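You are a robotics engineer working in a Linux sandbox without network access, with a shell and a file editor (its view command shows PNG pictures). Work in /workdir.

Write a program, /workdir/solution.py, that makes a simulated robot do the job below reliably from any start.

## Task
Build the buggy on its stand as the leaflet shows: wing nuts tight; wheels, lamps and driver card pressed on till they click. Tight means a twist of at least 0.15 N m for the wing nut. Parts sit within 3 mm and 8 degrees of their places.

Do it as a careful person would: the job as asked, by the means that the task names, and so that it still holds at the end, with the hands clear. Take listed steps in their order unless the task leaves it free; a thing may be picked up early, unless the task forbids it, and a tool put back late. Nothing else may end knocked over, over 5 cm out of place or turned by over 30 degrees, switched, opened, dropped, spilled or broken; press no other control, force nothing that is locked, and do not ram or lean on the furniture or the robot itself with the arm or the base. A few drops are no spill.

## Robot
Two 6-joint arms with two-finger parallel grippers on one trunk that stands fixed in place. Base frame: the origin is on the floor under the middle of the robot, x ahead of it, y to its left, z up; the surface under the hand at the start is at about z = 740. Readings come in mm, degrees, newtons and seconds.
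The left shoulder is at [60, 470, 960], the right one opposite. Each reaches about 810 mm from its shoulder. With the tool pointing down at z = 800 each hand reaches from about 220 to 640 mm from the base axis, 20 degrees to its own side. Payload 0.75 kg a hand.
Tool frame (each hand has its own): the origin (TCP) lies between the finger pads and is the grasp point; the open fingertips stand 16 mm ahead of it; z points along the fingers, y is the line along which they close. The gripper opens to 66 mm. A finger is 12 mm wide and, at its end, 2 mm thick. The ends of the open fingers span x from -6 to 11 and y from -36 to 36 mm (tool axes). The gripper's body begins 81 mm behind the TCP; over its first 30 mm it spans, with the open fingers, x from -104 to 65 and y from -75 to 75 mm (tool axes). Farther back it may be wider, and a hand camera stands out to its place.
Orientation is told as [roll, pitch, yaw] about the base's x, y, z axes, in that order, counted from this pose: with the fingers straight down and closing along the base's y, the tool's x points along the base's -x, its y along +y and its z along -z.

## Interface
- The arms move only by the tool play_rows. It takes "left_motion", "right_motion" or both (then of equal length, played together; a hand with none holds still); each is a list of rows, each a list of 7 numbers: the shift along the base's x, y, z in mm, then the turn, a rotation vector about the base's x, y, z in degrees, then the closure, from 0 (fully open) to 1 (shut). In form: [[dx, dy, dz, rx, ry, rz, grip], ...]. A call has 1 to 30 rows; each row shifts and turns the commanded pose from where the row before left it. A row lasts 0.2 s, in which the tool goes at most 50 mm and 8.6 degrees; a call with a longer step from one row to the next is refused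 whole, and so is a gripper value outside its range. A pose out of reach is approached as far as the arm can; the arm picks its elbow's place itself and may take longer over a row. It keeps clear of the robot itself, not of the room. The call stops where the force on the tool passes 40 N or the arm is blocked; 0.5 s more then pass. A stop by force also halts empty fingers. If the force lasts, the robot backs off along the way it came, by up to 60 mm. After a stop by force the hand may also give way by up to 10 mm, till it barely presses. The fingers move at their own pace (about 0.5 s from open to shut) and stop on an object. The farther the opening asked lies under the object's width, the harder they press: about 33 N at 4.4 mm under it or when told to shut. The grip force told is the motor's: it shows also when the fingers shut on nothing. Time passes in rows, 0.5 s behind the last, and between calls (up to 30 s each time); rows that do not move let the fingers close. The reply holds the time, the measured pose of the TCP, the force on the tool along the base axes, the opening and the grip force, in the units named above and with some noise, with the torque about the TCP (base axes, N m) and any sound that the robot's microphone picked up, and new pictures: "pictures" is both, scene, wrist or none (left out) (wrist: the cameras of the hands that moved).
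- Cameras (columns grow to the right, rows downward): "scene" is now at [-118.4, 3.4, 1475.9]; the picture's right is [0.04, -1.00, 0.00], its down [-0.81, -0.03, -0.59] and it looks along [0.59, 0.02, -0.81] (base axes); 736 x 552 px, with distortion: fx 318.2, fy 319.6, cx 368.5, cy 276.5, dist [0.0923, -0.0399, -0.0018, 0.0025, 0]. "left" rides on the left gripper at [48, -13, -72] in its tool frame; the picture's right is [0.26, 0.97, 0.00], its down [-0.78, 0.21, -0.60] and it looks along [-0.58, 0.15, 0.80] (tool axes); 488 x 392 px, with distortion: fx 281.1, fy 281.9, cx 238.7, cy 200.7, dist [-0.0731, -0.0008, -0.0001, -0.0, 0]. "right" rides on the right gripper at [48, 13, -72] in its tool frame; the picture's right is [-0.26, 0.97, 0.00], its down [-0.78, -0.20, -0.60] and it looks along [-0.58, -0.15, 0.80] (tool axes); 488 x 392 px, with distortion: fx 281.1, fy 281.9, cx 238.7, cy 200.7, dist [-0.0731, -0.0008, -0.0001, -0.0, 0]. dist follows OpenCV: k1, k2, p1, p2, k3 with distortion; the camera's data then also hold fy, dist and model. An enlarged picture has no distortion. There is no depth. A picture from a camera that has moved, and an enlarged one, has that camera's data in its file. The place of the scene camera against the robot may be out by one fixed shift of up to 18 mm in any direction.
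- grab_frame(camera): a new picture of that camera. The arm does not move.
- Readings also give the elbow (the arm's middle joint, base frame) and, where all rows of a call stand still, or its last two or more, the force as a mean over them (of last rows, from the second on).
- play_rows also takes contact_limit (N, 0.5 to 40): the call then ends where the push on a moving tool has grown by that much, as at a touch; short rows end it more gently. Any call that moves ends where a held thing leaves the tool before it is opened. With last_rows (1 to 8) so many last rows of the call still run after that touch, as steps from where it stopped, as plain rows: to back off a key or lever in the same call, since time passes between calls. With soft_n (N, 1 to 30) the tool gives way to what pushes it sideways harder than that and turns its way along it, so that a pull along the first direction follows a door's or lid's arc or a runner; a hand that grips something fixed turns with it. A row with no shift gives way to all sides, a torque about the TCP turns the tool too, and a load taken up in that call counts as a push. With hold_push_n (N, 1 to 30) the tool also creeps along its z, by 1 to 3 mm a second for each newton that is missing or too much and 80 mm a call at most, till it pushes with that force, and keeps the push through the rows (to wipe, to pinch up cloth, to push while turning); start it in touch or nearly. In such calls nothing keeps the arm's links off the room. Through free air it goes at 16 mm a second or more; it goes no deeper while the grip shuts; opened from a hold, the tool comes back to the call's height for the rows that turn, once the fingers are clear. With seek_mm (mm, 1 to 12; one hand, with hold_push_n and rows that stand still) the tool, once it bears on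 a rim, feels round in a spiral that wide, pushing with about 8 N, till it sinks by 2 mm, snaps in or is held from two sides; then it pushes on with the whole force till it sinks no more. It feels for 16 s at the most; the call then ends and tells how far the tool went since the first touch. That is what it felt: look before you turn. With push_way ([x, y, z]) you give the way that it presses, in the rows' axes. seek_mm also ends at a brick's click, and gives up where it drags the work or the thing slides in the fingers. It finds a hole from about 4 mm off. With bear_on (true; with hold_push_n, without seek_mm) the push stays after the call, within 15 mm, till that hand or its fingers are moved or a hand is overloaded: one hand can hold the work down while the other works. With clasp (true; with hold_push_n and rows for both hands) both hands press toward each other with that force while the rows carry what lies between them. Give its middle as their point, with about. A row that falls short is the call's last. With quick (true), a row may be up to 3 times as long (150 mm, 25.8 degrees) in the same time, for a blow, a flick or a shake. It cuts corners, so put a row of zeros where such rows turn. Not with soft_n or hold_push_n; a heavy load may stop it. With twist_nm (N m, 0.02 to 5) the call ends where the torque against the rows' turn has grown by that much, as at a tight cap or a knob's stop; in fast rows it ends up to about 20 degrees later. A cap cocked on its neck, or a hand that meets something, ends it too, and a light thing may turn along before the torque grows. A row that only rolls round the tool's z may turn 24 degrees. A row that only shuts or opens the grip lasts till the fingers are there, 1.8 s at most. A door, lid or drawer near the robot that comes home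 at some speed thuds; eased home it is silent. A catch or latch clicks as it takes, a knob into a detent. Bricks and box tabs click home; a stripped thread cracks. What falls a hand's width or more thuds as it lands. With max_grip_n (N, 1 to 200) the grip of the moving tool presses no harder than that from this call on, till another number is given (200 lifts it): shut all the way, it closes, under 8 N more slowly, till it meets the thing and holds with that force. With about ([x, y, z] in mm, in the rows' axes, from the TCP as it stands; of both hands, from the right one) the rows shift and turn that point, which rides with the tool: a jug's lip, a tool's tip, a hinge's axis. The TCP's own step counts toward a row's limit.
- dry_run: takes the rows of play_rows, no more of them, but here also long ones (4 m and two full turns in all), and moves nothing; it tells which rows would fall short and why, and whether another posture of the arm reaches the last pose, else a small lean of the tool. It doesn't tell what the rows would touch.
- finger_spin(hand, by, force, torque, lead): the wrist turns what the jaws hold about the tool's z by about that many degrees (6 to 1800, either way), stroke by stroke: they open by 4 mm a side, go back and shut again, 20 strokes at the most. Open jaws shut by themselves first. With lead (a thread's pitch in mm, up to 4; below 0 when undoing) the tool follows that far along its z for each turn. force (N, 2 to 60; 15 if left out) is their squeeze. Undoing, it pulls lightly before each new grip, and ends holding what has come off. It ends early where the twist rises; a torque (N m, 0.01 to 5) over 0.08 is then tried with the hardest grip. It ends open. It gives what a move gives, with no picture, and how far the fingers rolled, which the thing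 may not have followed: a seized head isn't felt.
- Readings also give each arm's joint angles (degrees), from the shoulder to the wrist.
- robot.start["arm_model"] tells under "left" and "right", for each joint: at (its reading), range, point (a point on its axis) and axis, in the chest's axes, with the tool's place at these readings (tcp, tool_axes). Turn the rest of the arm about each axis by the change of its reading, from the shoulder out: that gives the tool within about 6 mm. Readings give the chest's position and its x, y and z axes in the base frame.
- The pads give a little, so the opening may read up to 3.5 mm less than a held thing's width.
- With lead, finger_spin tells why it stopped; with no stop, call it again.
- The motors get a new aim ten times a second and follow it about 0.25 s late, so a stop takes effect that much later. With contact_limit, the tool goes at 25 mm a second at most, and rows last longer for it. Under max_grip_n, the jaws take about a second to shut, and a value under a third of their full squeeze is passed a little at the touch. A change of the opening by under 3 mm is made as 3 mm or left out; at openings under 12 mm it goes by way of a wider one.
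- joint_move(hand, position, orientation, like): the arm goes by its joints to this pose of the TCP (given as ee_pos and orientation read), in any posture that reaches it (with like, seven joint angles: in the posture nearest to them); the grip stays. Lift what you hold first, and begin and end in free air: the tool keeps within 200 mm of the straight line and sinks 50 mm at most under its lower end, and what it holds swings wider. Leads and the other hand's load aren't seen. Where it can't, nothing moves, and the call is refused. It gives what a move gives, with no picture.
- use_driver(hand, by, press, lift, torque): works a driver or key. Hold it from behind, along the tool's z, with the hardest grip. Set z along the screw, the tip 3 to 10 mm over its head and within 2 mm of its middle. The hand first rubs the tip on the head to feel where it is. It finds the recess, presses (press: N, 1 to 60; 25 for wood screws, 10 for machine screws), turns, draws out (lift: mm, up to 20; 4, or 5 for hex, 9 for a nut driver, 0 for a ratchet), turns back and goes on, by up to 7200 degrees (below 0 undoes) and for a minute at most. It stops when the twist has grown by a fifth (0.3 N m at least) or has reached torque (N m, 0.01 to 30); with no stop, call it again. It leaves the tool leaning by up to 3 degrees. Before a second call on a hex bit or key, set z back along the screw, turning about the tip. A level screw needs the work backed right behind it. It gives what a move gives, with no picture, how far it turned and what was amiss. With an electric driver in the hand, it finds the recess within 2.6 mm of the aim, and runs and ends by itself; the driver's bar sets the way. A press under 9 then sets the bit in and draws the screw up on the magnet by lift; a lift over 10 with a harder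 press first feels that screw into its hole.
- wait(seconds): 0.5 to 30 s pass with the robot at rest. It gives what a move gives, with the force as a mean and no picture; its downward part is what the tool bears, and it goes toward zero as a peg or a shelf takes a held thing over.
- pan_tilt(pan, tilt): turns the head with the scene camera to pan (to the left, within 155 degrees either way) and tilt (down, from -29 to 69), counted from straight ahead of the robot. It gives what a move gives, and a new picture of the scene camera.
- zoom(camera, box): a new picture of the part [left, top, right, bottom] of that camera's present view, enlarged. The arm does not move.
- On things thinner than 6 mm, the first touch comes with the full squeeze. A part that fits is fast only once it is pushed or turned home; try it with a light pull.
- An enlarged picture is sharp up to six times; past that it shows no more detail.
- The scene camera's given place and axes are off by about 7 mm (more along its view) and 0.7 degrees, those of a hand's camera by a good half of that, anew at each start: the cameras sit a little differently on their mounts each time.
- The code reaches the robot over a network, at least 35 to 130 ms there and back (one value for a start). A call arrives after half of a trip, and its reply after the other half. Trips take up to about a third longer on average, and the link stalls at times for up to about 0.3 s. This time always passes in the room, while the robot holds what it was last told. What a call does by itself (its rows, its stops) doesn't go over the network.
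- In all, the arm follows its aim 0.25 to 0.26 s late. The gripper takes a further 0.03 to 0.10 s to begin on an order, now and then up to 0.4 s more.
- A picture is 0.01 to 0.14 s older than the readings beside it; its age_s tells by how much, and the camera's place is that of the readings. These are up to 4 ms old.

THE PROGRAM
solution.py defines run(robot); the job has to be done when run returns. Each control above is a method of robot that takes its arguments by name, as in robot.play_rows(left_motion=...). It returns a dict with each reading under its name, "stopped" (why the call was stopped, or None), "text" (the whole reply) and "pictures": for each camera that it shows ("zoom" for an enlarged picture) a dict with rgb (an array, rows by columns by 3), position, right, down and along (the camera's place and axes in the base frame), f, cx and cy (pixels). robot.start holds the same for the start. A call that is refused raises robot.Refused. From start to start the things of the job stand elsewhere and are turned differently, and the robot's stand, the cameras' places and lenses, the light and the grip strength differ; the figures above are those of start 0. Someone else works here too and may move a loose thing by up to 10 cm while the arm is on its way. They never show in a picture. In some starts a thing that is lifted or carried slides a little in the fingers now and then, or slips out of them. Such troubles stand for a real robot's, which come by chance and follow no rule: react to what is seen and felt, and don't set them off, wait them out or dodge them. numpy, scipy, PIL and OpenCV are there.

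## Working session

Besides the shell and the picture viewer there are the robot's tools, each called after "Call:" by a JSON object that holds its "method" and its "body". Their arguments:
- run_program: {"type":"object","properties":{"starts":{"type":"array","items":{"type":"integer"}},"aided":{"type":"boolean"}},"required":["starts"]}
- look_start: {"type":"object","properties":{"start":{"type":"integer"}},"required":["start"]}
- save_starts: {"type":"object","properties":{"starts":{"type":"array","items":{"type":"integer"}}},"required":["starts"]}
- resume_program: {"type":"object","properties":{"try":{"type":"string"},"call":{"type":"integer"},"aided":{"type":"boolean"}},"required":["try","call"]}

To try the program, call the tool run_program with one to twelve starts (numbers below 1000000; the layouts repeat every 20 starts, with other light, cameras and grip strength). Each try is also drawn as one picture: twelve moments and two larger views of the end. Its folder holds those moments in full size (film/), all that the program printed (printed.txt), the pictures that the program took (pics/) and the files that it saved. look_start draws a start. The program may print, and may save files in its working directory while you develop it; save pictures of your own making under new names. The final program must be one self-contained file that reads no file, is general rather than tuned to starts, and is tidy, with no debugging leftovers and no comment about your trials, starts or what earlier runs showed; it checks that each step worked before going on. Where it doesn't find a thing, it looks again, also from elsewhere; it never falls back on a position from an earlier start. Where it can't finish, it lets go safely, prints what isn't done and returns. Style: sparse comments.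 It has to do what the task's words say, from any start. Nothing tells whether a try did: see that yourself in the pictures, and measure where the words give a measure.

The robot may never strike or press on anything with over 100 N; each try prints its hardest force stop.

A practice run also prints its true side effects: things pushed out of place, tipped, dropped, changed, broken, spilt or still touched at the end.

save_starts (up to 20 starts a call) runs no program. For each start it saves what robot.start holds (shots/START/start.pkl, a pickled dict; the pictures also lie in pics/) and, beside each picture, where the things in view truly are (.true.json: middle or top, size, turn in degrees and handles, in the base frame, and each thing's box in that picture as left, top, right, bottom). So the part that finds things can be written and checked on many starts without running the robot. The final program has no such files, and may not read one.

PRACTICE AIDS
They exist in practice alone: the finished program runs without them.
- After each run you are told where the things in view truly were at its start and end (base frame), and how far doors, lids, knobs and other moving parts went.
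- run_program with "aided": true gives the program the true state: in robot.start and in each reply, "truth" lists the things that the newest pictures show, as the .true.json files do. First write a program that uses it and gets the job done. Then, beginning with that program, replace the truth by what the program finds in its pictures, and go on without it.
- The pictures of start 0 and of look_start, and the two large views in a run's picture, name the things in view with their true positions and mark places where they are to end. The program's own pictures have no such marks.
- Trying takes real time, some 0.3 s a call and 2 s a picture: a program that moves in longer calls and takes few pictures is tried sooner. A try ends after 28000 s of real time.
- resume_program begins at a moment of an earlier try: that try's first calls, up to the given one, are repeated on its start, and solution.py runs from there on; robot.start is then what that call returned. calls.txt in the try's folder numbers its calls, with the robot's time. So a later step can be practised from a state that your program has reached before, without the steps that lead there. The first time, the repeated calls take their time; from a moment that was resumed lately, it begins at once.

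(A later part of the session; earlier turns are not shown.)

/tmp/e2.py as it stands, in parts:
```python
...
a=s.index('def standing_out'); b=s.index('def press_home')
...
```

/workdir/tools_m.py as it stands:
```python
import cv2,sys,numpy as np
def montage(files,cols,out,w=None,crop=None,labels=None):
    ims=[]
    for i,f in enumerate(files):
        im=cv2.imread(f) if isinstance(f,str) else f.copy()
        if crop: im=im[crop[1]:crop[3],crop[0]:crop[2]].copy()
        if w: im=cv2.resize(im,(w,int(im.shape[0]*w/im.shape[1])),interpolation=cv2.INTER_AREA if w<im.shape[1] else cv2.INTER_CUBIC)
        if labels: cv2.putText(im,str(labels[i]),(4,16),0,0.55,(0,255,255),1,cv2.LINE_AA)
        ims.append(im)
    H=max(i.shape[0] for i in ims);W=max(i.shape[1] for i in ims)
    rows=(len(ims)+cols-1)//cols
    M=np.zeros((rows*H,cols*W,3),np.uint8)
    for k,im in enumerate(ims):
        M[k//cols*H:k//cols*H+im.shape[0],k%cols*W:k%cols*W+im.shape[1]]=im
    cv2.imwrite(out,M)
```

```bash
cd /workdir; awk '$1>=540 && $1<=665' runs/039_start43/log.txt | grep -vE " (look|key|load) " | cut -c1-190 | head -120
```

```text
540 925s    glide aside [-0.1 0.0 0.9] h [5.8] turn [0.3 0.3 0.2] F [-7.0 5.5 2.6]
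541 925s chassis [-0.4 -0.4 -0.3 0.0 -0.5 -1.5] 0.62 355.23
541 925s    seen aside [0.3 0.0 1.5] h [4.8] turn [0.1 -0.0 0.1] F [-7.0 5.5 2.6]
542 926s    creep aside [0.4 0.0 0.4] h [1.2] turn [0.0 -0.2 -0.0] F [-10.5 9.6 1.8]
543 927s    stroke aside [0.5 0.0 -0.3] h [-2.7] turn [0.1 -0.2 -0.1] F [-11.7 10.0 2.2]
544 927s chassis [-0.7 -0.4 -0.3 -0.1 -0.5 -1.6] 0.65 370.23
544 927s    seen aside [0.3 0.0 -0.1] h [-1.9] turn [0.3 -0.0 -0.0] F [-11.7 10.0 2.2]
546 928s chassis [-0.7 -0.3 -0.2 -0.0 -0.6 -1.7] 0.64 363.99
546 928s    seen aside [0.4 0.0 -0.4] h [-1.9] turn [0.8 -0.0 0.5] F [-19.7 16.9 7.4]
548 930s chassis [-0.8 -0.2 -0.3 0.1 -0.5 -1.8] 0.57 403.10
548 930s    seen aside [-0.0 0.0 -0.4] h [-7.2] turn [0.6 -0.0 0.1] F [-13.3 13.0 4.6]
548 930s ENTERED rear left wheel 0
548 930s CHECKPOINT entered real 1585
549 931s thumb right 0.16 [83.7 -215.0 0.3] lean 12.00
561 944s thumb off [3.3 1.3 7.9 0.5 -0.8 -0.3]
563 946s push 6 gone [1.7 -1.3 -0.6] F [-16.8 20.2 4.4] [-5.9 -5.1 37.0] [3.4 1.2 7.5]
565 948s push 9 gone [1.9 -1.3 -0.7] F [-9.7 17.5 7.7] [7.0 0.2 39.0] [3.6 1.2 7.4]
567 949s push 12 gone [1.9 -1.5 -0.9] F [-13.7 23.8 9.4] [2.7 -3.1 38.0] [3.5 1.4 7.2]
568 950s STOP stopped in row 1 (right hand): the force on the tool passed its limit at 40 N (the readings are from after the stop); the commanded pose is now the measured one
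570 952s push 15 gone [1.9 -2.2 -0.2] F [-8.7 6.8 0.1] [-5.7 -2.3 4.6] [3.4 4.2 8.3]
573 956s CHECKPOINT in rear left wheel real 1667
574 956s chassis [-0.6 -0.3 -0.2 0.0 -0.4 -1.8] 0.57 424.77
574 956s PLACED rear left wheel [0.7 1.0 -0.1 0.1 4.5 -0.4] out 1.12 0.65 146.68
574 956s thumb left 1.42 [84.0 66.6 32.2] lean 25.00
581 969s thumb off [1.3 -0.5 0.6 -0.1 -0.1 0.2]
582 970s thumb right 0.16 [84.0 -215.0 0.3] lean 12.00
594 983s thumb off [2.6 1.4 7.6 0.3 -0.5 -0.2]
595 984s STOP stopped in row 1 (right hand): the force on the tool passed its limit at 40 N (the readings are from after the stop); the commanded pose is now the measured one
597 986s push 6 gone [0.8 -0.1 -0.5] F [-5.5 3.4 -0.2] [-5.8 -3.1 8.4] [2.5 1.5 8.1]
600 989s chassis [-1.0 -0.2 -0.1 0.2 -0.4 -1.5] 0.56 258.71
600 989s PLACED rear left wheel [1.5 0.7 -1.4 -0.0 -0.5 -0.3] out 0.81 0.44 125.51
600 989s PLACED rear left wheel [1.4 0.7 -1.3 -0.1 -0.3 -0.2] out 0.82 0.44 123.48
600 989s PLACED rear left wheel [1.1 1.0 -0.9 -0.4 -4.7 -0.3] out 1.12 0.45 127.65
603 995s chassis [-0.3 0.2 -0.2 0.1 -0.1 -2.0] 0.54 427.13
603 995s PLACED rear left wheel [-1.4 1.2 0.2 0.6 0.4 0.7] out 1.47 0.53 95.99
603 995s PLACED rear left wheel [0.4 1.0 0.0 1.0 0.2 0.4] out 1.29 0.56 87.61
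603 995s PLACED rear left wheel [0.2 7.3 0.1 0.1 -0.0 0.1] out 7.40 0.02 66.00
603 995s thumb left 1.42 [84.3 67.4 32.2] lean 25.00
613 1005s thumb off [3.8 0.8 0.3 -0.1 -0.3 0.1]
614 1006s thumb right 0.16 [84.3 -215.0 0.3] lean 12.00
626 1019s thumb off [4.4 0.2 8.0 0.3 -0.7 -0.3]
627 1020s STOP stopped in row 1 (right hand): the force on the tool passed its limit at 40 N (the readings are from after the stop); the commanded pose is now the measured one
629 1022s push 6 gone [0.5 -2.4 0.5] F [-3.6 2.3 -0.5] [0.1 -0.9 6.3] [4.6 0.3 8.4]
632 1025s chassis [-0.9 0.0 -0.1 0.2 -0.3 -1.4] 0.57 261.03
632 1025s PLACED rear left wheel [1.5 0.7 -1.4 -0.2 -2.8 -0.0] out 0.74 0.44 123.17
632 1025s PLACED rear left wheel [1.5 0.7 -1.4 -0.1 -0.5 -0.1] out 0.74 0.49 122.80
632 1025s PLACED rear left wheel [1.4 0.7 -1.3 -0.2 -0.1 -0.1] out 0.79 0.47 123.60
635 1032s chassis [-0.2 0.3 -0.3 0.1 -0.0 -2.0] 0.53 423.08
635 1032s PLACED rear left wheel [-0.0 1.1 0.5 0.5 0.2 0.6] out 1.38 0.55 96.84
635 1032s PLACED rear left wheel [0.0 1.0 -0.2 0.8 0.4 0.5] out 1.25 0.56 84.58
635 1032s PLACED rear left wheel [0.1 7.8 0.0 -0.1 0.0 0.1] out 7.82 0.02 68.00
635 1032s thumb left 1.42 [84.4 67.4 32.2] lean 25.00
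641 1038s thumb off [0.7 -1.1 -0.5 -0.1 -0.0 -0.3]
642 1039s thumb right 0.16 [84.4 -215.0 0.3] lean 12.00
654 1052s thumb off [3.5 1.5 8.0 0.4 -0.5 -0.1]
656 1054s push 6 gone [1.3 -0.6 -0.7] F [-2.2 8.0 2.7] [-6.9 -6.7 37.3] [3.5 1.2 7.5]
658 1056s push 9 gone [1.8 -0.7 -1.0] F [1.9 8.7 3.4] [-10.7 -9.3 36.7] [3.6 1.3 7.5]
659 1057s STOP stopped in row 1 (right hand): the force on the tool passed its limit at 40 N (the readings are from after the stop); the commanded pose is now the measured one
661 1058s push 12 gone [2.0 -0.5 -1.0] F [-5.0 1.9 -0.6] [-3.3 -1.8 6.2] [3.8 1.8 8.3]
663 1061s TROUBLE the rear left wheel does not go home
```

```bash
cd /workdir; awk '$1>=490 && $1<=660' runs/039_start48/log.txt | grep -vE " (look|key|load) " | cut -c1-190 | head -150
```

```text
490 828s    creep aside [0.9 0.0 1.2] h [0.5] turn [-0.0 -0.0 -0.0] F [-11.6 10.0 2.4]
491 829s    stroke aside [1.0 0.0 0.1] h [-1.3] turn [0.2 0.1 0.1] F [-14.7 12.4 3.4]
492 829s chassis [0.2 -0.2 0.2 -0.1 0.0 -1.4] 0.47 492.49
492 829s    seen aside [0.6 0.0 -0.0] h [-1.6] turn [0.1 -0.0 0.2] F [-14.7 12.4 3.4]
494 830s chassis [0.3 -0.2 0.1 -0.1 0.0 -1.5] 0.48 455.06
494 830s    seen aside [0.6 0.0 0.2] h [-1.8] turn [0.8 -0.0 0.3] F [-19.5 17.9 6.7]
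497 832s chassis [0.6 -0.1 0.3 0.0 0.2 -1.6] 0.51 439.89
497 832s    seen aside [-0.0 0.0 0.0] h [-7.5] turn [-0.4 0.0 0.7] F [-17.0 15.4 7.6]
497 832s ENTERED rear left wheel 0
497 832s CHECKPOINT entered real 1456
498 833s thumb right 0.00 [85.0 -215.0 0.0] lean 0.00
504 840s thumb off [0.0 -0.6 0.7 0.1 0.1 0.2]
506 842s push 6 gone [0.5 -5.4 -0.3] F [-18.6 22.6 6.2] [-8.1 -5.8 25.7] [0.3 -1.0 0.5]
508 843s push 9 gone [0.7 -5.6 -0.3] F [-11.3 18.2 7.4] [-8.5 -8.7 26.0] [0.4 -1.0 0.5]
513 849s CHECKPOINT in rear left wheel real 1510
514 849s chassis [0.5 -2.6 -0.0 -0.0 0.1 -1.7] 0.54 447.83
514 849s PLACED rear left wheel [0.5 1.0 0.2 -0.8 -2.4 0.3] out 1.28 0.62 146.87
514 849s thumb left 1.43 [85.0 66.6 32.2] lean 25.00
521 860s thumb off [0.7 -0.7 0.2 -0.1 0.0 0.2]
522 861s thumb right 0.00 [85.0 -215.0 0.0] lean 0.00
532 871s thumb off [0.8 0.5 2.1 0.1 -0.2 0.1]
534 873s push 6 gone [1.6 -1.0 -0.5] F [-6.2 10.4 2.8] [7.3 4.0 14.7] [0.8 -0.0 0.6]
536 874s push 9 gone [1.7 -1.2 -0.6] F [-3.4 11.8 5.3] [0.1 -2.0 14.9] [0.8 -0.1 0.6]
538 876s push 12 gone [2.9 -1.7 -0.9] F [2.6 10.7 4.2] [8.3 0.5 14.7] [0.9 -0.2 0.5]
540 878s push 15 gone [3.1 -2.3 -0.9] F [-11.9 22.5 3.7] [0.3 -4.2 16.1] [0.8 -0.3 0.5]
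542 879s SOUND ['snap']
542 879s push 18 gone [2.8 -3.5 -0.6] F [-8.3 22.9 4.5] [-0.6 -7.3 16.7] [0.8 -0.3 0.5]
548 884s chassis [1.7 -0.0 0.1 0.1 0.0 -4.0] 0.23 261.06
548 884s PLACED rear left wheel [2.6 -0.4 0.2 1.7 0.2 -1.9] out 0.39 0.19 89.54
548 884s PLACED rear left wheel [-0.1 1.3 2.9 -0.2 0.2 -5.7] out 2.68 0.21 86.35
548 884s PLACED rear left wheel [0.8 9.9 0.0 -0.4 0.6 3.3] out 10.72 0.16 76.59
552 890s chassis [0.8 -0.1 0.0 0.2 0.0 -0.1] 0.39 396.25
552 890s PLACED rear left wheel [0.1 0.6 0.2 3.6 -0.1 -0.1] out 1.42 0.54 106.27
552 890s PLACED rear left wheel [0.1 0.6 0.2 3.6 -0.1 -0.1] out 1.43 0.54 106.26
552 890s PLACED rear left wheel [0.2 9.2 0.0 0.1 -0.4 -0.7] out 9.37 0.04 111.00
552 890s CHECKPOINT DONE rear left wheel took 77 real 1629
552 890s leg wheel right 0.49 True lean 15.85 open 66.00 [0.0 0.0 1.0]
555 900s part wheel [1.0 -3.3 0.0 -0.0 -0.0 3.7] 0.13 188.90 0 True 0.22
555 900s part wheel [9.3 -2.3 -0.0 -0.0 -0.0 8.5] 0.14 168.88 0.03 True 0.22
555 900s part wheel [5.1 -2.7 -0.0 0.0 -0.0 3.3] 0.13 169.97 0.03 True 0.19
555 900s part wheel [-2.9 -2.6 0.0 -0.0 0.0 -3.8] 0.12 180.47 0.03 True 0.20
555 900s part wheel [-5.9 -2.3 0.0 -0.0 -0.0 -8.4] 0.10 177.68 0.03 True 0.18
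555 900s part wheel [0.8 -3.3 0.0 -0.0 -0.0 3.9] 0.13 190.69 0.03 True 0.22
555 900s part wheel [1.1 -2.8 -0.0 -0.0 0.0 -0.7] 0.12 163.55 0.03 True 0.19
555 900s part wheel [1.1 -20.2 -0.5 -0.3 3.6 -0.2] 0.66 143.67 0.03 True 0.96
555 900s part wheel [1.1 -20.2 -0.5 -0.3 3.6 -0.2] 0.66 143.67 0.03 True 0.96
555 900s part wheel [1.1 -20.2 -0.5 -0.3 3.6 -0.2] 0.66 143.71 0.03 True 0.96
555 900s part wheel [1.1 -20.2 -0.5 -0.3 3.6 -0.2] 0.66 143.71 0.03 True 0.96
555 900s leg wheel right 1.84 True lean 15.13 open 66.00 [0.0 0.0 1.0]
557 903s part wheel [-0.1 0.1 0.1 0.2 -0.0 -0.1] 0.74 200.02 0 True 1.04
557 903s part wheel [-0.1 0.1 0.1 0.3 -0.0 -0.1] 0.73 197.06 0.03 True 1.03
557 903s part wheel [-0.1 0.1 0.1 0.3 -0.0 -0.1] 0.74 197.06 0.03 True 1.04
557 903s part wheel [-0.1 0.1 0.1 0.3 -0.1 -0.1] 0.75 197.06 0.03 True 1.05
557 903s part wheel [-0.1 0.1 0.1 0.3 -0.1 -0.1] 0.75 197.06 0.03 True 1.05
559 905s part wheel [0.1 0.0 0.0 0.1 -0.0 0.0] 0.69 172.55 0 True 0.99
560 906s pinch off [-0.3 -0.3 1.0 -0.2 0.2 -0.1]
561 908s width 50.40 52
565 912s chassis [0.7 -0.2 0.2 0.2 0.0 0.2] 0.52 509.56
565 912s    seen aside [-1.1 0.0 13.1] h [9.0] turn [-0.1 0.0 -0.4] F [-9.6 -7.7 2.2]
566 914s    glide aside [0.1 0.0 1.4] h [5.9] turn [-0.1 0.1 -0.2] F [-9.5 -10.7 3.2]
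567 914s chassis [0.6 -0.2 0.2 0.2 -0.0 0.3] 0.53 506.44
567 914s    seen aside [0.5 0.0 1.3] h [6.3] turn [-0.0 0.0 -0.3] F [-9.5 -10.7 3.2]
568 914s    creep aside [0.3 0.0 1.9] h [1.1] turn [0.2 -0.2 -0.3] F [-10.7 -11.4 2.2]
569 915s    stroke aside [0.9 0.0 -1.0] h [-1.9] turn [-0.1 -0.0 -0.5] F [-12.1 -12.3 2.1]
570 915s chassis [0.7 -0.2 0.1 0.2 -0.0 0.6] 0.54 435.27
570 915s    seen aside [0.6 0.0 -1.1] h [-1.6] turn [-0.1 0.0 -0.8] F [-12.1 -12.3 2.1]
572 917s chassis [0.5 -0.2 -0.0 0.3 -0.0 1.3] 0.52 446.59
572 917s    seen aside [0.2 0.0 -1.6] h [-5.7] turn [-0.3 -0.0 -0.7] F [-13.7 -13.8 3.3]
572 917s ENTERED rear right wheel 0
572 917s CHECKPOINT entered real 1671
573 918s thumb left 0.00 [84.8 215.0 0.0] lean 0.00
583 928s thumb off [1.2 -1.3 2.1 -0.4 -0.2 0.0]
585 930s push 6 gone [0.9 5.1 1.4] F [-5.6 -11.7 4.0] [3.3 -1.3 13.6] [1.2 -1.0 0.5]
587 931s push 9 gone [0.9 5.6 1.5] F [-6.6 -14.9 3.2] [1.0 1.6 14.6] [1.2 -1.0 0.5]
589 933s push 12 gone [0.9 6.3 1.7] F [-8.6 -20.7 4.8] [3.8 1.1 15.4] [1.2 -1.1 0.5]
591 935s push 15 gone [0.8 7.1 1.8] F [-17.1 -31.7 4.0] [0.4 5.1 14.1] [1.2 -1.0 0.5]
593 936s push 18 gone [0.8 7.6 1.7] F [-12.1 -30.0 5.2] [-0.6 7.0 14.8] [1.2 -1.0 0.5]
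598 942s CHECKPOINT in rear right wheel real 1742
600 942s chassis [0.7 -0.2 0.6 0.3 0.0 1.4] 0.52 468.28
600 942s PLACED rear right wheel [0.4 -2.8 -1.3 2.3 0.3 0.2] out 3.37 0.69 152.29
603 949s chassis [0.8 -0.3 -0.1 0.3 -0.1 1.6] 0.58 421.05
603 949s PLACED rear right wheel [0.1 -3.5 -0.7 1.4 -0.2 0.0] out 3.91 0.56 182.73
603 949s PLACED rear right wheel [0.1 -3.5 -0.6 1.5 -0.2 0.0] out 3.96 0.56 184.27
603 949s PLACED rear right wheel [0.1 -3.6 -0.6 1.6 -0.2 -0.0] out 4.07 0.60 192.00
607 957s chassis [0.6 -0.3 0.5 0.1 -0.1 1.7] 0.44 421.32
607 957s PLACED rear right wheel [-0.0 -1.6 -0.4 2.6 -1.0 0.7] out 2.19 0.62 71.53
607 957s thumb right 1.47 [85.2 -68.2 32.2] lean 38.00
622 977s thumb off [9.1 -10.0 1.8 -0.4 -0.7 -0.5]
623 978s thumb left 0.00 [85.2 215.0 0.0] lean 0.00
629 984s thumb off [1.2 -0.3 0.6 -0.1 -0.2 0.0]
631 986s push 6 gone [1.2 3.7 3.6] F [-11.5 -18.6 1.2] [-0.7 1.9 26.2] [1.5 -0.2 0.2]
633 988s push 9 gone [1.4 4.7 4.2] F [-1.2 -16.0 0.6] [-4.6 3.7 26.7] [1.6 -0.1 0.2]
635 989s push 12 gone [1.4 5.1 4.4] F [-9.5 -22.6 0.9] [-9.1 7.7 27.5] [1.6 -0.1 0.2]
637 991s push 15 gone [1.8 8.7 7.9] F [-3.3 -21.6 2.3] [-7.6 8.3 28.3] [1.7 -0.1 0.1]
639 992s push 18 gone [2.1 10.4 9.4] F [-6.7 -26.1 4.1] [-2.1 6.9 29.7] [2.1 0.0 0.1]
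645 998s chassis [1.1 -0.6 0.9 0.2 -0.3 -2.4] 0.36 271.80
645 998s PLACED rear right wheel [0.6 -2.5 -1.5 0.4 -0.6 1.4] out 2.96 0.12 125.34
645 998s PLACED rear right wheel [0.6 -9.1 -1.0 2.5 -1.8 1.9] out 10.06 0.54 101.02
645 998s PLACED rear right wheel [0.7 -9.1 -1.0 2.5 0.3 1.9] out 10.00 0.52 109.01
648 1005s chassis [0.8 -2.8 0.4 0.1 -0.1 -2.2] 0.44 375.17
648 1005s PLACED rear right wheel [0.4 -5.6 0.5 -3.5 -0.7 2.3] out 6.92 0.44 90.55
648 1005s PLACED rear right wheel [0.6 -7.3 -0.2 2.5 -1.2 2.5] out 8.39 0.51 81.19
648 1005s PLACED rear right wheel [0.5 -7.4 -0.0 2.6 -0.8 2.2] out 8.37 0.50 83.09
652 1014s chassis [1.0 0.4 0.5 -0.0 -0.0 -1.3] 0.24 387.16
652 1014s PLACED rear right wheel [1.4 2.8 -0.1 -1.0 0.4 0.6] out -2.47 0.38 61.85
652 1014s PLACED rear right wheel [0.9 -10.7 0.1 2.7 -1.9 1.9] out 11.63 0.52 97.90
652 1014s PLACED rear right wheel [1.0 -11.4 -0.5 1.8 0.1 1.5] out 12.12 0.56 104.75
652 1014s TROUBLE the rear right wheel is not in its seat
657 1020s BOARD SLID [-1.6 8.1 0.2 0.0 0.0 0.3]
657 1020s survey [('wheel', 0.8), ('wheel', 0.71), ('wheel', 0.67), ('_', 0.6), ('driver card', 0.82), ('_', 0.54), ('lamp', 0.85), ('lamp', 0.64), ('flag mast', 0.76), ('_', 0.57), ('batter
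657 1020s leg wheel left 20.95 True lean 33.74 open 66.00 [0.0 0.0 1.0]
659 1038s part wheel [-3.7 9.5 0.0 0.0 0.0 -4.9] 0.38 122.83 0 True 0.61
659 1038s part wheel [8.9 -2.3 -0.0 -0.0 0.0 -1.1] 0.04 104.08 0.03 True 0.13
659 1038s part wheel [-3.7 9.5 0.0 0.0 0.0 -4.9] 0.37 122.00 0.03 True 0.60
659 1038s part wheel [-3.6 9.6 0.0 0.0 0.0 -4.7] 0.38 121.91 0.03 True 0.60
659 1038s part wheel [-3.7 9.5 0.0 0.0 0.0 -4.7] 0.38 121.91 0.03 True 0.61
659 1038s part wheel [-9.1 -10.5 -0.0 -0.0 0.0 4.2] 0.39 64.14 0.03 True 0.43
659 1038s part wheel [-5.1 -8.7 0.0 0.0 -0.0 -1.1] 0.13 85.73 0.03 True 0.18
659 1038s part wheel [-3.6 9.5 0.0 -0.1 0.0 -4.6] 0.38 122.85 0.03 True 0.61
659 1038s part wheel [-3.6 9.5 0.0 -0.1 0.0 -4.5] 0.38 122.83 0.03 True 0.61
```

```bash
cd /workdir; ls runs/039_start43/dbg | awk -F_ '$1>=500 && $1<=660' | tr '\n' ' '; echo; cat show.py; grep -E "survey|sweep" runs/039_start43/log.txt | head -4 | cut -c1-600; for s in 43 45 48; do echo == $s; grep " chassis " runs/039_start$s/log.txt | awk '{gsub(/[\[\]]/,""); if ($10>0.4 && ($6>1.0 || $7>1 || $7<-1)) print}' | head -12; done
```

```text
0502_nut.pkl 0507_nut.pkl 0515_nut.pkl 0527_nut.pkl 0529_part.pkl 0531_part.pkl 0537_held.pkl 0539_ins.pkl 0541_ins.pkl 0544_ins.pkl 0546_ins.pkl 0548_ins.pkl 0574_placed.pkl 0600_placed.pkl 0603_placed.pkl 0632_placed.pkl 0635_placed.pkl 
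# show.py RUNDIR first last [tagfilter] [cols] [width] [raw]
from lib import *
d=glob.glob('/workdir/runs/'+sys.argv[1]+'*')[0]; a,b=int(sys.argv[2]),int(sys.argv[3]); tag=sys.argv[4] if len(sys.argv)>4 else ''
fs=[f for f in sorted(glob.glob(d+'/dbg/*.pkl')) if a<=int(os.path.basename(f)[:4])<=b and any(t in os.path.basename(f) for t in tag.split(','))]
w=int(sys.argv[6]) if len(sys.argv)>6 else 488; ims=[]
for f in fs:
    v,m,o=loadsnap(f); ims.append(overlay(v,m if 'raw' not in sys.argv else m[:1],o,scale=w/v.w,count=700) if 'raw' not in sys.argv else cv2.resize(v.rgb[...,::-1],None,fx=w/v.w,fy=w/v.w,interpolation=cv2.INTER_CUBIC))
montage(ims,int(sys.argv[5]) if len(sys.argv)>5 else 4,'/workdir/tmp/a.png',labels=[os.path.basename(f)[:-4] for f in fs]); print(len(ims))
8 9s survey [('motor', 0.81), ('motor', 0.8), ('motor', 0.79), ('motor', 0.78), ('_', 0.78), ('_', 0.6), ('wheel', 0.77), ('wheel', 0.75), ('wheel', 0.74), ('wheel', 0.73), ('clamp bar', 0.74), ('clamp bar', 0.74), ('_', 0.44), ('_', 0.43), ('driver card', 0.83), ('_', 0.45), ('_', 0.44), ('lamp', 0.81), ('lamp', 0.69), ('_', 0.68), ('_', 0.43), ('flag mast', 0.78), ('_', 0.62), ('battery', 0.79), ('_', 0.51), ('_', 0.48), ('_', 0.47), ('bumper', 0.79), ('_', 0.79), ('_', 0.59), ('wing nut', 0.83), ('wing nut', 0.82), ('_', 0.78), ('_', 0.52), ('_', 0.5)] LACKING []
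49 83s survey [('motor', 0.85), ('_', 0.85), ('motor', 0.83), ('motor', 0.77), ('motor', 0.77), ('_', 0.77), ('wheel', 0.76), ('wheel', 0.75), ('wheel', 0.72), ('wheel', 0.69), ('clamp bar', 0.76), ('clamp bar', 0.74), ('_', 0.73), ('_', 0.44), ('driver card', 0.83), ('_', 0.43), ('lamp', 0.76), ('lamp', 0.67), ('flag mast', 0.78), ('_', 0.6), ('battery', 0.72), ('_', 0.47), ('_', 0.47), ('bumper', 0.77), ('_', 0.76), ('_', 0.76), ('wing nut', 0.82), ('_', 0.82), ('wing nut', 0.8), ('_', 0.6), ('_', 0.51)] LACKING []
671 1074s survey [('wheel', 0.77), ('wheel', 0.71), ('wheel', 0.7), ('driver card', 0.8), ('_', 0.43), ('lamp', 0.79), ('lamp', 0.67), ('flag mast', 0.79), ('_', 0.57), ('battery', 0.73), ('_', 0.49), ('_', 0.48), ('_', 0.43), ('bumper', 0.77), ('_', 0.77), ('_', 0.77)] LACKING []
776 1202s survey [('wheel', 0.79), ('wheel', 0.74), ('wheel', 0.69), ('_', 0.66), ('_', 0.53), ('driver card', 0.81), ('_', 0.44), ('lamp', 0.81), ('lamp', 0.66), ('flag mast', 0.78), ('_', 0.62), ('battery', 0.73), ('_', 0.49), ('_', 0.43), ('_', 0.43), ('bumper', 0.77), ('_', 0.76), ('_', 0.76)] LACKING []
== 43
== 45
661 1066s chassis 0.6 -0.7 1.1 -0.2 0.1 1.2 0.47 133.96
719 1136s chassis -0.7 -0.2 1.6 -0.2 -0.6 -0.7 0.46 319.68
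724 1141s chassis -0.7 -0.1 1.8 -0.3 -0.5 -1.0 0.47 325.07
727 1143s chassis -0.7 0.1 1.5 -0.2 -0.4 -0.9 0.47 325.36
901 1381s chassis 1.9 -1.1 1.4 0.0 -0.6 4.5 0.51 257.99
903 1383s chassis 1.8 -1.3 1.6 -0.1 -0.7 4.6 0.42 252.38
910 1388s chassis 2.3 -1.8 1.9 -0.1 -0.7 4.9 0.43 256.13
912 1390s chassis 2.4 -1.8 1.8 -0.2 -0.7 4.8 0.44 256.96
918 1394s chassis 3.1 -2.1 1.6 0.0 -0.6 4.6 0.42 350.49
1029 1519s chassis 2.7 -1.7 1.2 0.1 -0.5 3.9 0.42 235.39
1035 1522s chassis 3.2 -1.5 1.1 0.0 -0.5 3.8 0.44 251.57
1057 1539s chassis 1.3 -0.1 1.1 0.0 -0.4 2.9 0.45 294.58
== 48
```

```bash
cd /workdir; cat src/40_models.py
```

```text
# ---------------------------------------------------------------- the kit
# Lengths are in mm. The world frame is the board's: origin on the middle of the mat, x away from the robot.

BLUE, TAN, DARK, TYRE, RED = (65, 100, 150), (190, 170, 120), (58, 58, 64), (48, 46, 46), (130, 36, 42)
YELLOW, STEEL, WHITE, TEAL = (218, 172, 38), (125, 128, 133), (210, 208, 202), (64, 136, 141)
GREEN, AMBER, GREY, HOLE = (55, 120, 75), (215, 118, 30), (92, 92, 98), (18, 20, 24)
GOLD, PINK, TABLE, GRIPPER = (225, 185, 70), (130, 100, 112), (122, 122, 124), (40, 40, 43)
MAT, TABLE_Z, MAT_HEIGHT = vec(170, 420), -9.0, 749.0
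MAST_HOLDER = vec(116.2, -341, 0)
BOTH = (1, -1)


def walls(x, y, hx, hy, wx, wy, h, colour):
    return [box(x - hx, x + hx, y - hy, y - hy + wy, 0, h, colour), box(x - hx, x + hx, y + hy - wy, y + hy, 0, h, colour),
            box(x - hx, x - hx + wx, y - hy + wy, y + hy - wy, 0, h, colour),
            box(x + hx - wx, x + hx, y - hy + wy, y + hy - wy, 0, h, colour)]


def block(x, y, hx, hy, z0, z1, colour, **kw):
    return box(x - hx, x + hx, y - hy, y + hy, z0, z1, colour, **kw)


def rounded(x0, x1, hy, z0, z1, c, colour):
    def ring(i, z):
        a, b, y, k = x0 + i, x1 - i, hy - i, c - 0.586 * i
        return [(a + k, -y, z), (b - k, -y, z), (b, k - y, z), (b, y - k, z), (b - k, y, z), (a + k, y, z), (a, y - k, z),
                (a, k - y, z)]
    solid = Solid([ring(c, z0), ring(0, z0 + c), ring(0, z1 - c), ring(c, z1)], colour)
    solid.smooth[:] = True
    return solid


def make_board():
    solids = [block(0, 0, *MAT, -0.3, 0, BLUE), block(0, 0, *MAT, TABLE_Z, -0.3, TAN, trust=0.1),
              rod(MAST_HOLDER, 10, 0, 15.7, TAN)]
    for s in BOTH:
        solids += [block(20.3 + s * 109.2, 0, 3.6, 20, 0, 20, TAN), block(20.3, s * 49.3, 20, 2.9, 0, 20, TAN),
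                   block(35.6 + s * 3.5, -351.2, 2, 17, 0, 7.7, TAN), block(18.3, 341.3 + s * 25.1, 48.3, 3, 0, 8, TAN)]
        solids += [block(x + s * 16, y, 1.7, 11, 0, 5, TAN, trust=0.2) for x in (-102, -12) for y in (134.2, -134.2)]
    return Shape(solids, [[(x, -400, 0), (x, 400, 0)] for x in range(-160, 161, 20)] +
                 [[(-160, y, 0), (160, y, 0)] for y in range(-400, 401, 20)])


def make_chassis():
    solids = [block(0, 0, 105.2, 46, -4, 0, TAN), rod((91.9, 0), 8, 0, 15, DARK), rod((91.9, 0), 4.4, 15, 15.02, HOLE)]
    solids += walls(-18.15, 0, 4.8, 18.8, 3.3, 2, 7.7, (250, 248, 240)) + walls(15.1, 0, 11.85, 16.3, 2.5, 2.5, 9.85, DARK)
    for a in BOTH:
        solids += [block(a * 55.5, 0, 5.8, 17.9, 0, 21.5, DARK), rod((a * 55.5, 0), 2.5, 21.5, 39, STEEL, sides=12, trust=0.5),
                   rod((-94.7, a * 30), 2.45, 0, 18.5, (110, 110, 110), sides=12, trust=0.5)]
        for b in BOTH:
            solids += walls(a * 41.85, b * 33.2, 34.95, 12.65, 2.6, 2.6, 5.6, DARK)
            solids.append(rod((a * 55.5, b * 13.55), 2, 21.5, 28, STEEL, sides=12, trust=0.2))
    return Shape(solids, spikes=[(a * 55.5, 0, 36.5, 2.5) for a in BOTH] + [(-94.7, a * 30, 16, 2.5) for a in BOTH])


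BOARD, CHASSIS = make_board(), make_chassis()
TABLE_TOP = Shape([box(-220, 500, -700, 680, -40, TABLE_Z, TABLE, trust=0)])
ON_STAND = pose((20.3, 0, 21))


def turns(axis, step, span=360):
    return [rot(axis * a) for a in np.arange(0, span, step)]


class Kind:
    """A type of part.

    rests: the ways it lies on a flat, of which the first `steady` are fit to set it down in.
    pinches: (point, closing axis, width, how far the fingertips pass the point).
    twins: turns that leave it the same.
    keys: the points that have to line up with its seat.
    """

    def __init__(self, name, solids, rests, steady, pinches, twins=(np.eye(3),), axis=None, keys=((0, 0, 0),), **looks):
        self.name, self.steady, self.pinches, self.axis = name, steady, pinches, axis
        self.shape = Shape(solids, **looks)
        self.twins, self.keys = np.array([pose(R=R) for R in twins]), vec(*keys)
        self.outline = skin(box(*np.c_[self.shape.lo, self.shape.hi].ravel(), DARK), 6)
        self.rests = [pose(-(R @ solids[0].centre) * (1, 1, 0) - Z * (self.shape.points @ R[2]).min(), R) for R in rests]

    def turn(self, A, B):
        """The least angle between two poses of such a part."""
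        trace = np.einsum('ij,nji->n', A[:3, :3].T @ B[:3, :3], self.twins[:, :3, :3]).max()
        return math.degrees(math.acos(np.clip((trace - 1) / 2, -1, 1)))


def make_motor():
    t = np.linspace(-1, 1, 5) * math.asin(0.77)
    can = [(10 * s * math.sin(a), 10 * s * math.cos(a)) for s in BOTH for a in t]
    solids = [rounded(-10.9, 26, 9.35, -11.2, 11.2, 1.2, YELLOW), box(42.7, 46.1, -8.3, 8.3, -10.2, 10.2, WHITE, trust=0.4),
              prism(can, 26, 45, (138, 152, 162), 'x', curved=True, trust=0.4),
              prism(can, 45, 50.2, (150, 154, 156), 'x', curved=True, trust=0.4),
              rod((0, 0), 4.5, 50.2, 52.4, (150, 154, 156), 'x', sides=12, trust=0.3),
              rod((0, 0), 4.2, 9.35, 14.5, (180, 135, 20), 'y', sides=16),
              lathe((0, 0), [(2.7, 14.5), (2.7, 22), (2, 23.2)], (195, 190, 190), 'y', sides=12)]
    pinches = [((x, 0, z), Y, 18.7, 0) for x, h in ((13, 2), (20, 2), (21, 5.5), (-6, 6.5)) for z in (-h, h)]
    pinches += [((35.5, 0, 0), Y, 15.4, 1), ((18, 0, 0), Z, 22.4, 2)]
    return Kind('motor', solids, [np.eye(3), rot(X * 180), rot(X * 90), rot(Y * -90), rot(X * -55), rot(X * -125)], 3, pinches,
                keys=[(-10, 0, 0), (46, 0, 0)])


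def make_plank(name, hx, hy, hz, holes, colour):
    solids = [block(0, 0, hx, hy, -hz, hz, colour)] + [rod((0, y), r, -hz - 0.02, hz + 0.02, HOLE, sides=16) for y, r in holes]
    pinches = [((0, y, 0), X, 2 * hx, 1.5) for y in (0, 8, -8, 20, -20, 32, -32)] + [((0, 0, 0), Z, 2 * hz, 1.5)]
    pinches += [((0, y, 0), unit(vec(hx, 0, z)), 2 * math.hypot(hx, hz), 2.5) for y in (0, hy - 7, 7 - hy) for z in (-hz, hz)]
    return Kind(name, solids, [np.eye(3), rot(Y * 90), rot(Y * 34)], 2, pinches,
                [np.eye(3), rot(X * 180), rot(Y * 180), rot(Z * 180)], keys=[(0, y, 0) for y, _ in holes[-2:]])


def make_nut():
    wing = [(5, 1.2), (7, 1.2), (14, 7.2), (14, 15), (10.2, 16), (4.2, 7.2)]
    solids = [rod((0, 0), 5.8, 0, 7.2, STEEL, sides=16), rod((0, 0), 2.8, -0.02, 7.22, STEEL, sides=16)]
    solids += [prism([(s * x, z) for x, z in wing], -1.2, 1.2, STEEL, 'y') for s in BOTH]
    rests = [np.eye(3), rot(X * 90), rot(X * 113), rot(Y * 130.6)]
    pinches = [((0, 0, 10.5), X, 28, 0.7), ((0, 0, 4.5), Y, 11.2, 0.5)]
    return Kind('wing nut', solids, rests, 2, pinches, turns(Z, 180), shiny=True, spikes=[(s * 12, 0, 14, 1.5) for s in BOTH])


def make_wheel():
    solids = [rod((0, 0), 6.8, -8.9, 8.8, RED, 'y', sides=16), rod((0, 0), 22.4, 5.5, 8.9, RED, 'y', sides=32),
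              rod((0, 0), 3.2, -8.92, -8.8, (60, 18, 20), 'y', sides=12, trust=0.5)]
    for k in range(12):
        t = (k + np.linspace(0, 1, 4)) * 30 * RAD
        arc = np.c_[np.cos(t), np.sin(t)]
        solids.append(prism(np.r_[arc * 26.05, arc[[3, 0]] * 22.3], -7.8, 7.8, TYRE, 'y', curved=True))
    return Kind('wheel', solids, [rot(X * -90), np.eye(3), rot(X * 87)], 1, [((0, 0, 0), X, 52, 4)], turns(Y, 15), axis=Y)


def make_lamp():
    solids = [rod((0, 0), 6.9, 0, 8.85, (198, 196, 192)),
              lathe((0, 0), [(6.85, 8.85), (6.5, 12), (5.55, 15), (3.6, 17), (1, 17.8)], AMBER, sides=16)]
    pinches = [((0, 0, 7.5), Y, 14, 1.5), ((0, 0, 8.9), Z, 17.8, 2.5)]
    return Kind('lamp', solids, [np.eye(3), rot(Y * 90)], 2, pinches, turns(Z, 15), axis=Z)


def make_card():
    solids = [block(0, 0, 0.8, 15, 0, 42.2, GREEN), block(0, 0, 6, 10, 22, 39.9, (66, 66, 72))]
    solids += [block(0, k * 4.08, 0.83, 1.3, 0.9, 9.1, GOLD, trust=0.5) for k in range(-3, 4)]
    pinches = [((0, 0, 31), X, 12, 1.5)] + [((0, 0, z), Y, 30, past) for z in (31, 24) for past in (0.7, 2, 3.6)]
    return Kind('driver card', solids, [rot(Y * 90), rot(Y * 103), rot(X * 90)], 1, pinches, turns(Z, 180),
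                keys=[(0, 15, 0), (0, -15, 0)], shiny=True, spikes=[(0, s * 14, 41.3, 0.8) for s in BOTH])


def make_battery():
    solids = [rounded(-8.65, 8.65, 13.1, 0, 44.3, 0.65, (30, 36, 48)), block(0, 0, 8.68, 12.4, 30.8, 43.6, (30, 115, 70))]
    solids += [rod((0, s * 6.5), 3.4, 44.3, 47.7, (130, 128, 126), sides=12) for s in BOTH]
    pinches = [((0, 0, z), axis, width, 1) for z in (24, 36) for axis, width in ((X, 17.4), (Y, 26.2))]
    return Kind('battery', solids, [np.eye(3), rot(Y * 90), rot(X * 90)], 3, pinches, turns(Z, 180),
                keys=[(0, 13, 0), (0, -13, 0)], shiny=True)


def make_mast():
    solids = [rod((0, 0), 4, 0, 104.5, (135, 122, 92), sides=16), rod((0, 0), 4.05, 82, 102, PINK, sides=16, trust=0.4),
              box(4, 30, -0.5, 0.5, 82, 102, PINK)]
    pinches = [((0, 0, z), R @ X, 8, 3) for z in (36, 66) for R in turns(Z, 15, 180)]
    pinches += [((0, 0, z), X, 8, past) for z in (50, 66) for past in (1.5, 0.3, -1)]
    spikes = [(0, 0, z, 4) for z in range(4, 104, 4)] + [(x, 0, z, 0.5) for x in (12, 21, 30) for z in (82, 92, 102)]
    return Kind('flag mast', solids, [rot(X * 90), rot(X * -90), np.eye(3)], 2, pinches, spikes=spikes)


MOTOR, NUT, WHEEL, LAMP = make_motor(), make_nut(), make_wheel(), make_lamp()
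CARD, BATTERY, MAST = make_card(), make_battery(), make_mast()
BAR = make_plank('clamp bar', 8, 42, 3, [(0, 3), (13.55, 2.65), (-13.55, 2.65)], TEAL)
BUMPER = make_plank('bumper', 9, 46, 6, [(30, 3.15), (-30, 3.15)], GREY)


class Seat:
    """Where a part belongs on the chassis: it enters along `way` and goes in by `travel`.

    room: its sideways play. ledge: how deep it may still be caught. drop: how far it may be left to fall.
    """

    def __init__(self, name, kind, at, travel, R=None, way=-Z, click=False, drop=0.0, room=0.5, ledge=0.0):
        self.name, self.kind, self.T, self.travel, self.way, self.click = name, kind, pose(at, R), travel, way, click
        self.drop, self.room, self.ledge = drop, room, ledge
        self.part, self.fast = None, False


def make_seats():
    """The seats in the leaflet's order."""
    ends, sides = {1: 'rear', -1: 'front'}, {1: 'left', -1: 'right'}
    corners = [(a, b, f'{ends[a]} {sides[b]}') for a in BOTH for b in BOTH]
    seats = [Seat(f'{name} motor', MOTOR, (a * 62.6, b * 33.2, 11.2), 5.6, np.diag([-a, b, -a * b]), room=1.2) for a, b, name in corners]
    seats += [Seat(f'{ends[a]} clamp bar', BAR, (a * 55.5, 0, 25.4), 16.6) for a in BOTH]
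    seats += [Seat(f'{ends[a]} wing nut', NUT, (a * 55.5, 0, 28.4), 10.6, drop=6) for a in BOTH]
    seats += [Seat(f'{name} wheel', WHEEL, (a * 62.6, b * 56.8, 11.2), 8.5, np.diag([b, b, 1]), -b * Y, True)
              for a, b, name in corners]
    seats.append(Seat('bumper', BUMPER, (-94.7, 0, 6), 18.5, drop=8))
    seats += [Seat(f'{sides[b]} lamp', LAMP, (-94.7, b * 30, 12), 6.5, click=True) for b in BOTH]
    return seats + [Seat('driver card', CARD, (-18.15, 0, 0), 7.7, click=True, ledge=1.7),
                    Seat('battery', BATTERY, (15.1, 0, 0), 9.85), Seat('flag mast', MAST, (91.9, 0, 0), 15)]
```

```bash
cd /workdir; ls runs/039_start43/film | head -20; ls runs/039_start43/pics | wc -l; ls runs/039_start43/pics | awk -F_ '$1>=555 && $1<=600' | tr '\n' ' '; sed -n 549,570p runs/039_start43/calls.txt | cut -c1-200; awk '$1>=549 && $1<=562' runs/039_start43/log.txt | cut -c1-200
```

```text
00_0s.png
01_54s.png
02_124s.png
03_205s.png
04_319s.png
05_511s.png
06_785s.png
07_974s.png
08_1191s.png
09_1301s.png
10_1586s.png
11_1688s.png
580
557_zoom.json 557_zoom.png 565_zoom.json 565_zoom.png 577_zoom.json 577_zoom.png 579_zoom.json 579_zoom.png 581_zoom.json 581_zoom.png 587_zoom.json 587_zoom.png 590_zoom.json 590_zoom.png 592_zoom.json 592_zoom.png 595_zoom.json 595_zoom.png 597_zoom.json 597_zoom.png 599_zoom.json 599_zoom.png 549 930.8 s play_rows
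550 934.9 s play_rows
551 935.0 s zoom
552 936.9 s play_rows
553 937.0 s zoom
554 938.1 s play_rows
555 939.0 s play_rows
556 939.8 s play_rows
557 940.7 s play_rows
558 941.5 s play_rows
559 942.4 s play_rows
560 943.3 s play_rows
561 944.1 s play_rows
562 944.9 s play_rows
563 945.8 s play_rows
564 946.6 s play_rows
565 947.6 s play_rows
566 948.5 s play_rows
567 949.3 s play_rows
568 950.5 s play_rows
569 951.4 s joint_move
570 952.2 s joint_move
549 931s thumb right 0.16 [83.7 -215.0 0.3] lean 12.00
551 935s look right [1.9 -0.5 2.2 0.2 -0.3 -0.2] [0.8 0.9 0.7 0.2 0.2 0.2] 0.72 369.48 0
553 937s look right [0.0 -0.1 -0.0 0.0 -0.1 0.0] [0.4 0.4 0.3 0.1 0.1 0.1] 0.78 299.91 0
561 944s thumb off [3.3 1.3 7.9 0.5 -0.8 -0.3]
```

View /workdir/runs/039_start43/film.png

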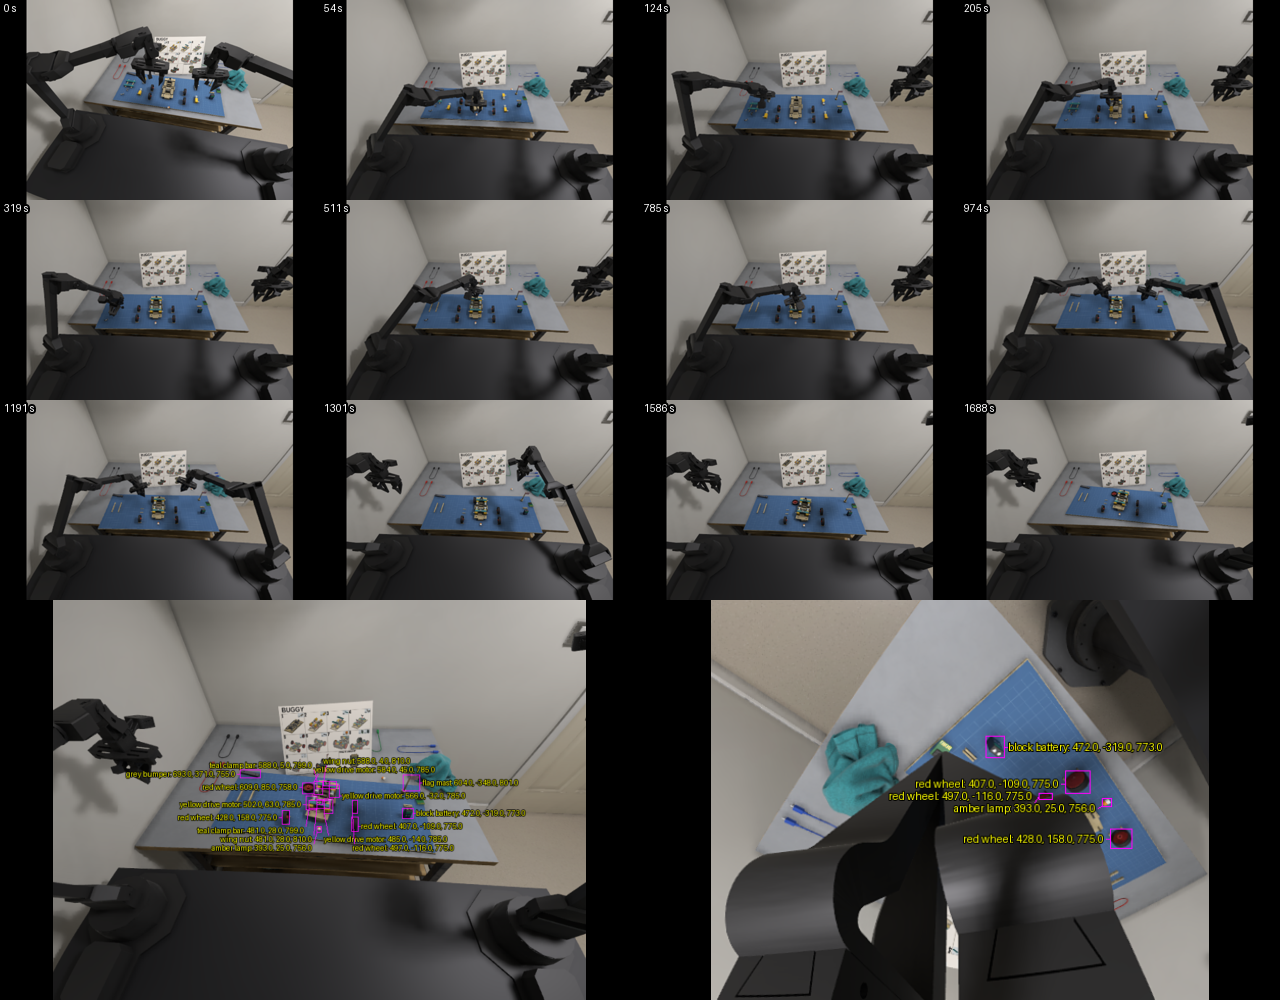

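```bash
cd /workdir; cat > t79.py <<'EOF'
# t79.py RUN a b : zoom pictures whose file numbers lie in a..b
from lib import *
d=glob.glob('/workdir/runs/'+sys.argv[1]+'*')[0]; a,b=int(sys.argv[2]),int(sys.argv[3])
fs=[f for f in sorted(glob.glob(d+'/pics/*.png'),key=lambda f:int(os.path.basename(f).split('_')[0])) if a<=int(os.path.basename(f).split('_')[0])<=b]
montage([cv2.resize(cv2.imread(f),(488,392)) for f in fs],int(sys.argv[4]) if len(sys.argv)>4 else 4,'/workdir/tmp/a.png',labels=[os.path.basename(f)[:-4] for f in fs]); print(len(fs))
EOF
./r t79.py 039_start43 548 582 4
```

```text
6
```

View /workdir/tmp/a.png

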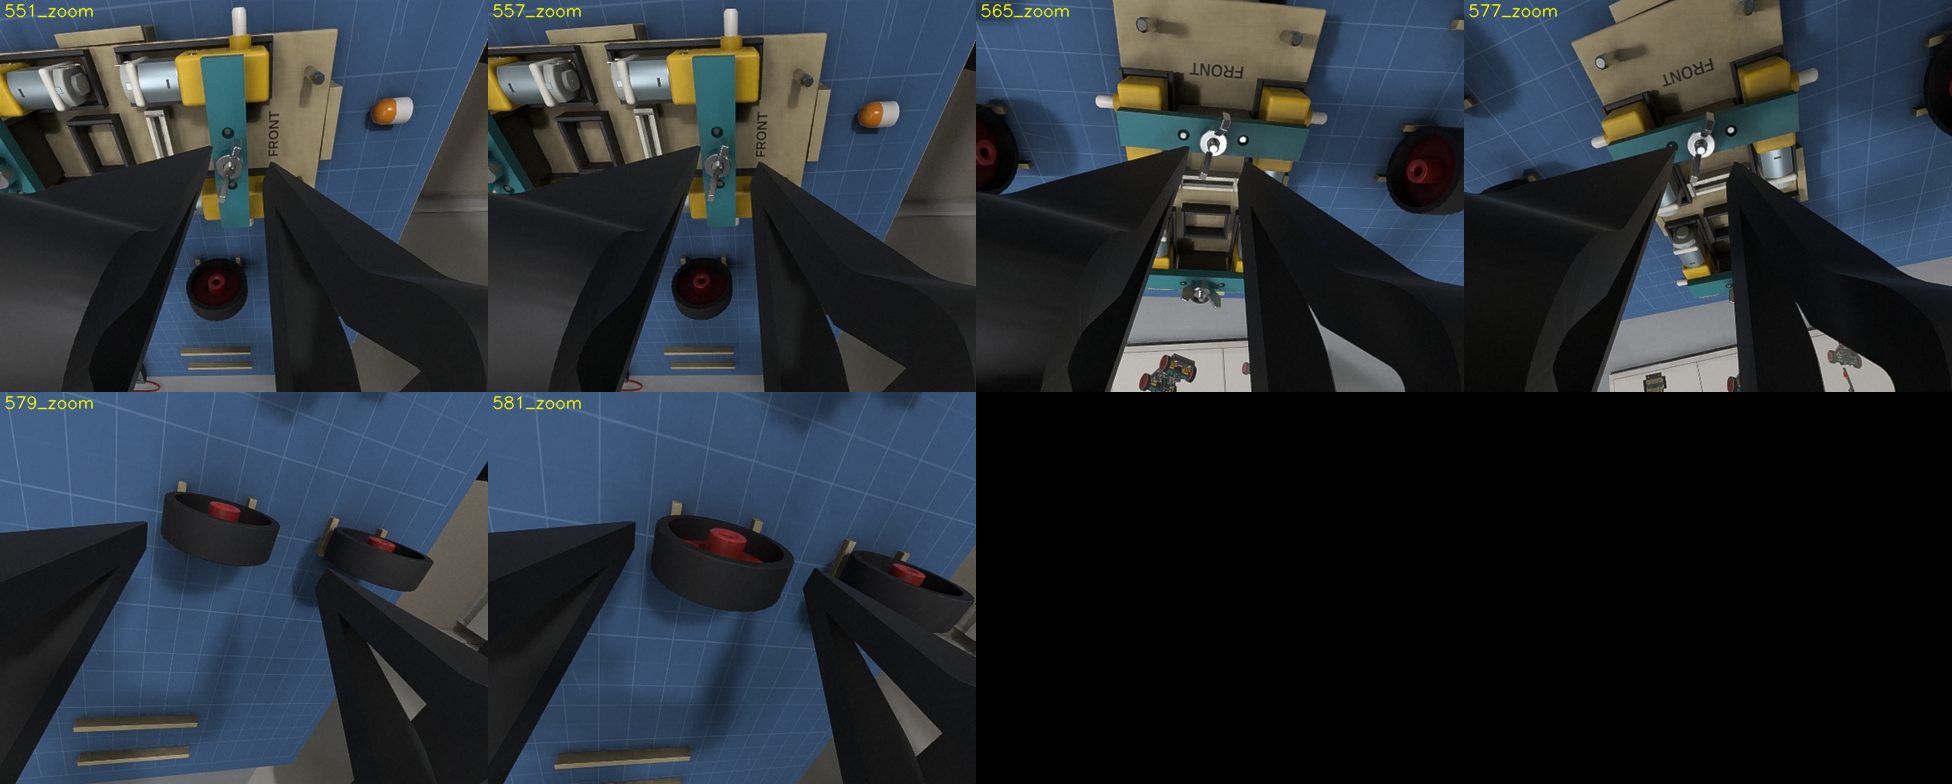

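```bash
cd /workdir; ./r t79.py 039_start43 596 650 4
```

```text
9
```

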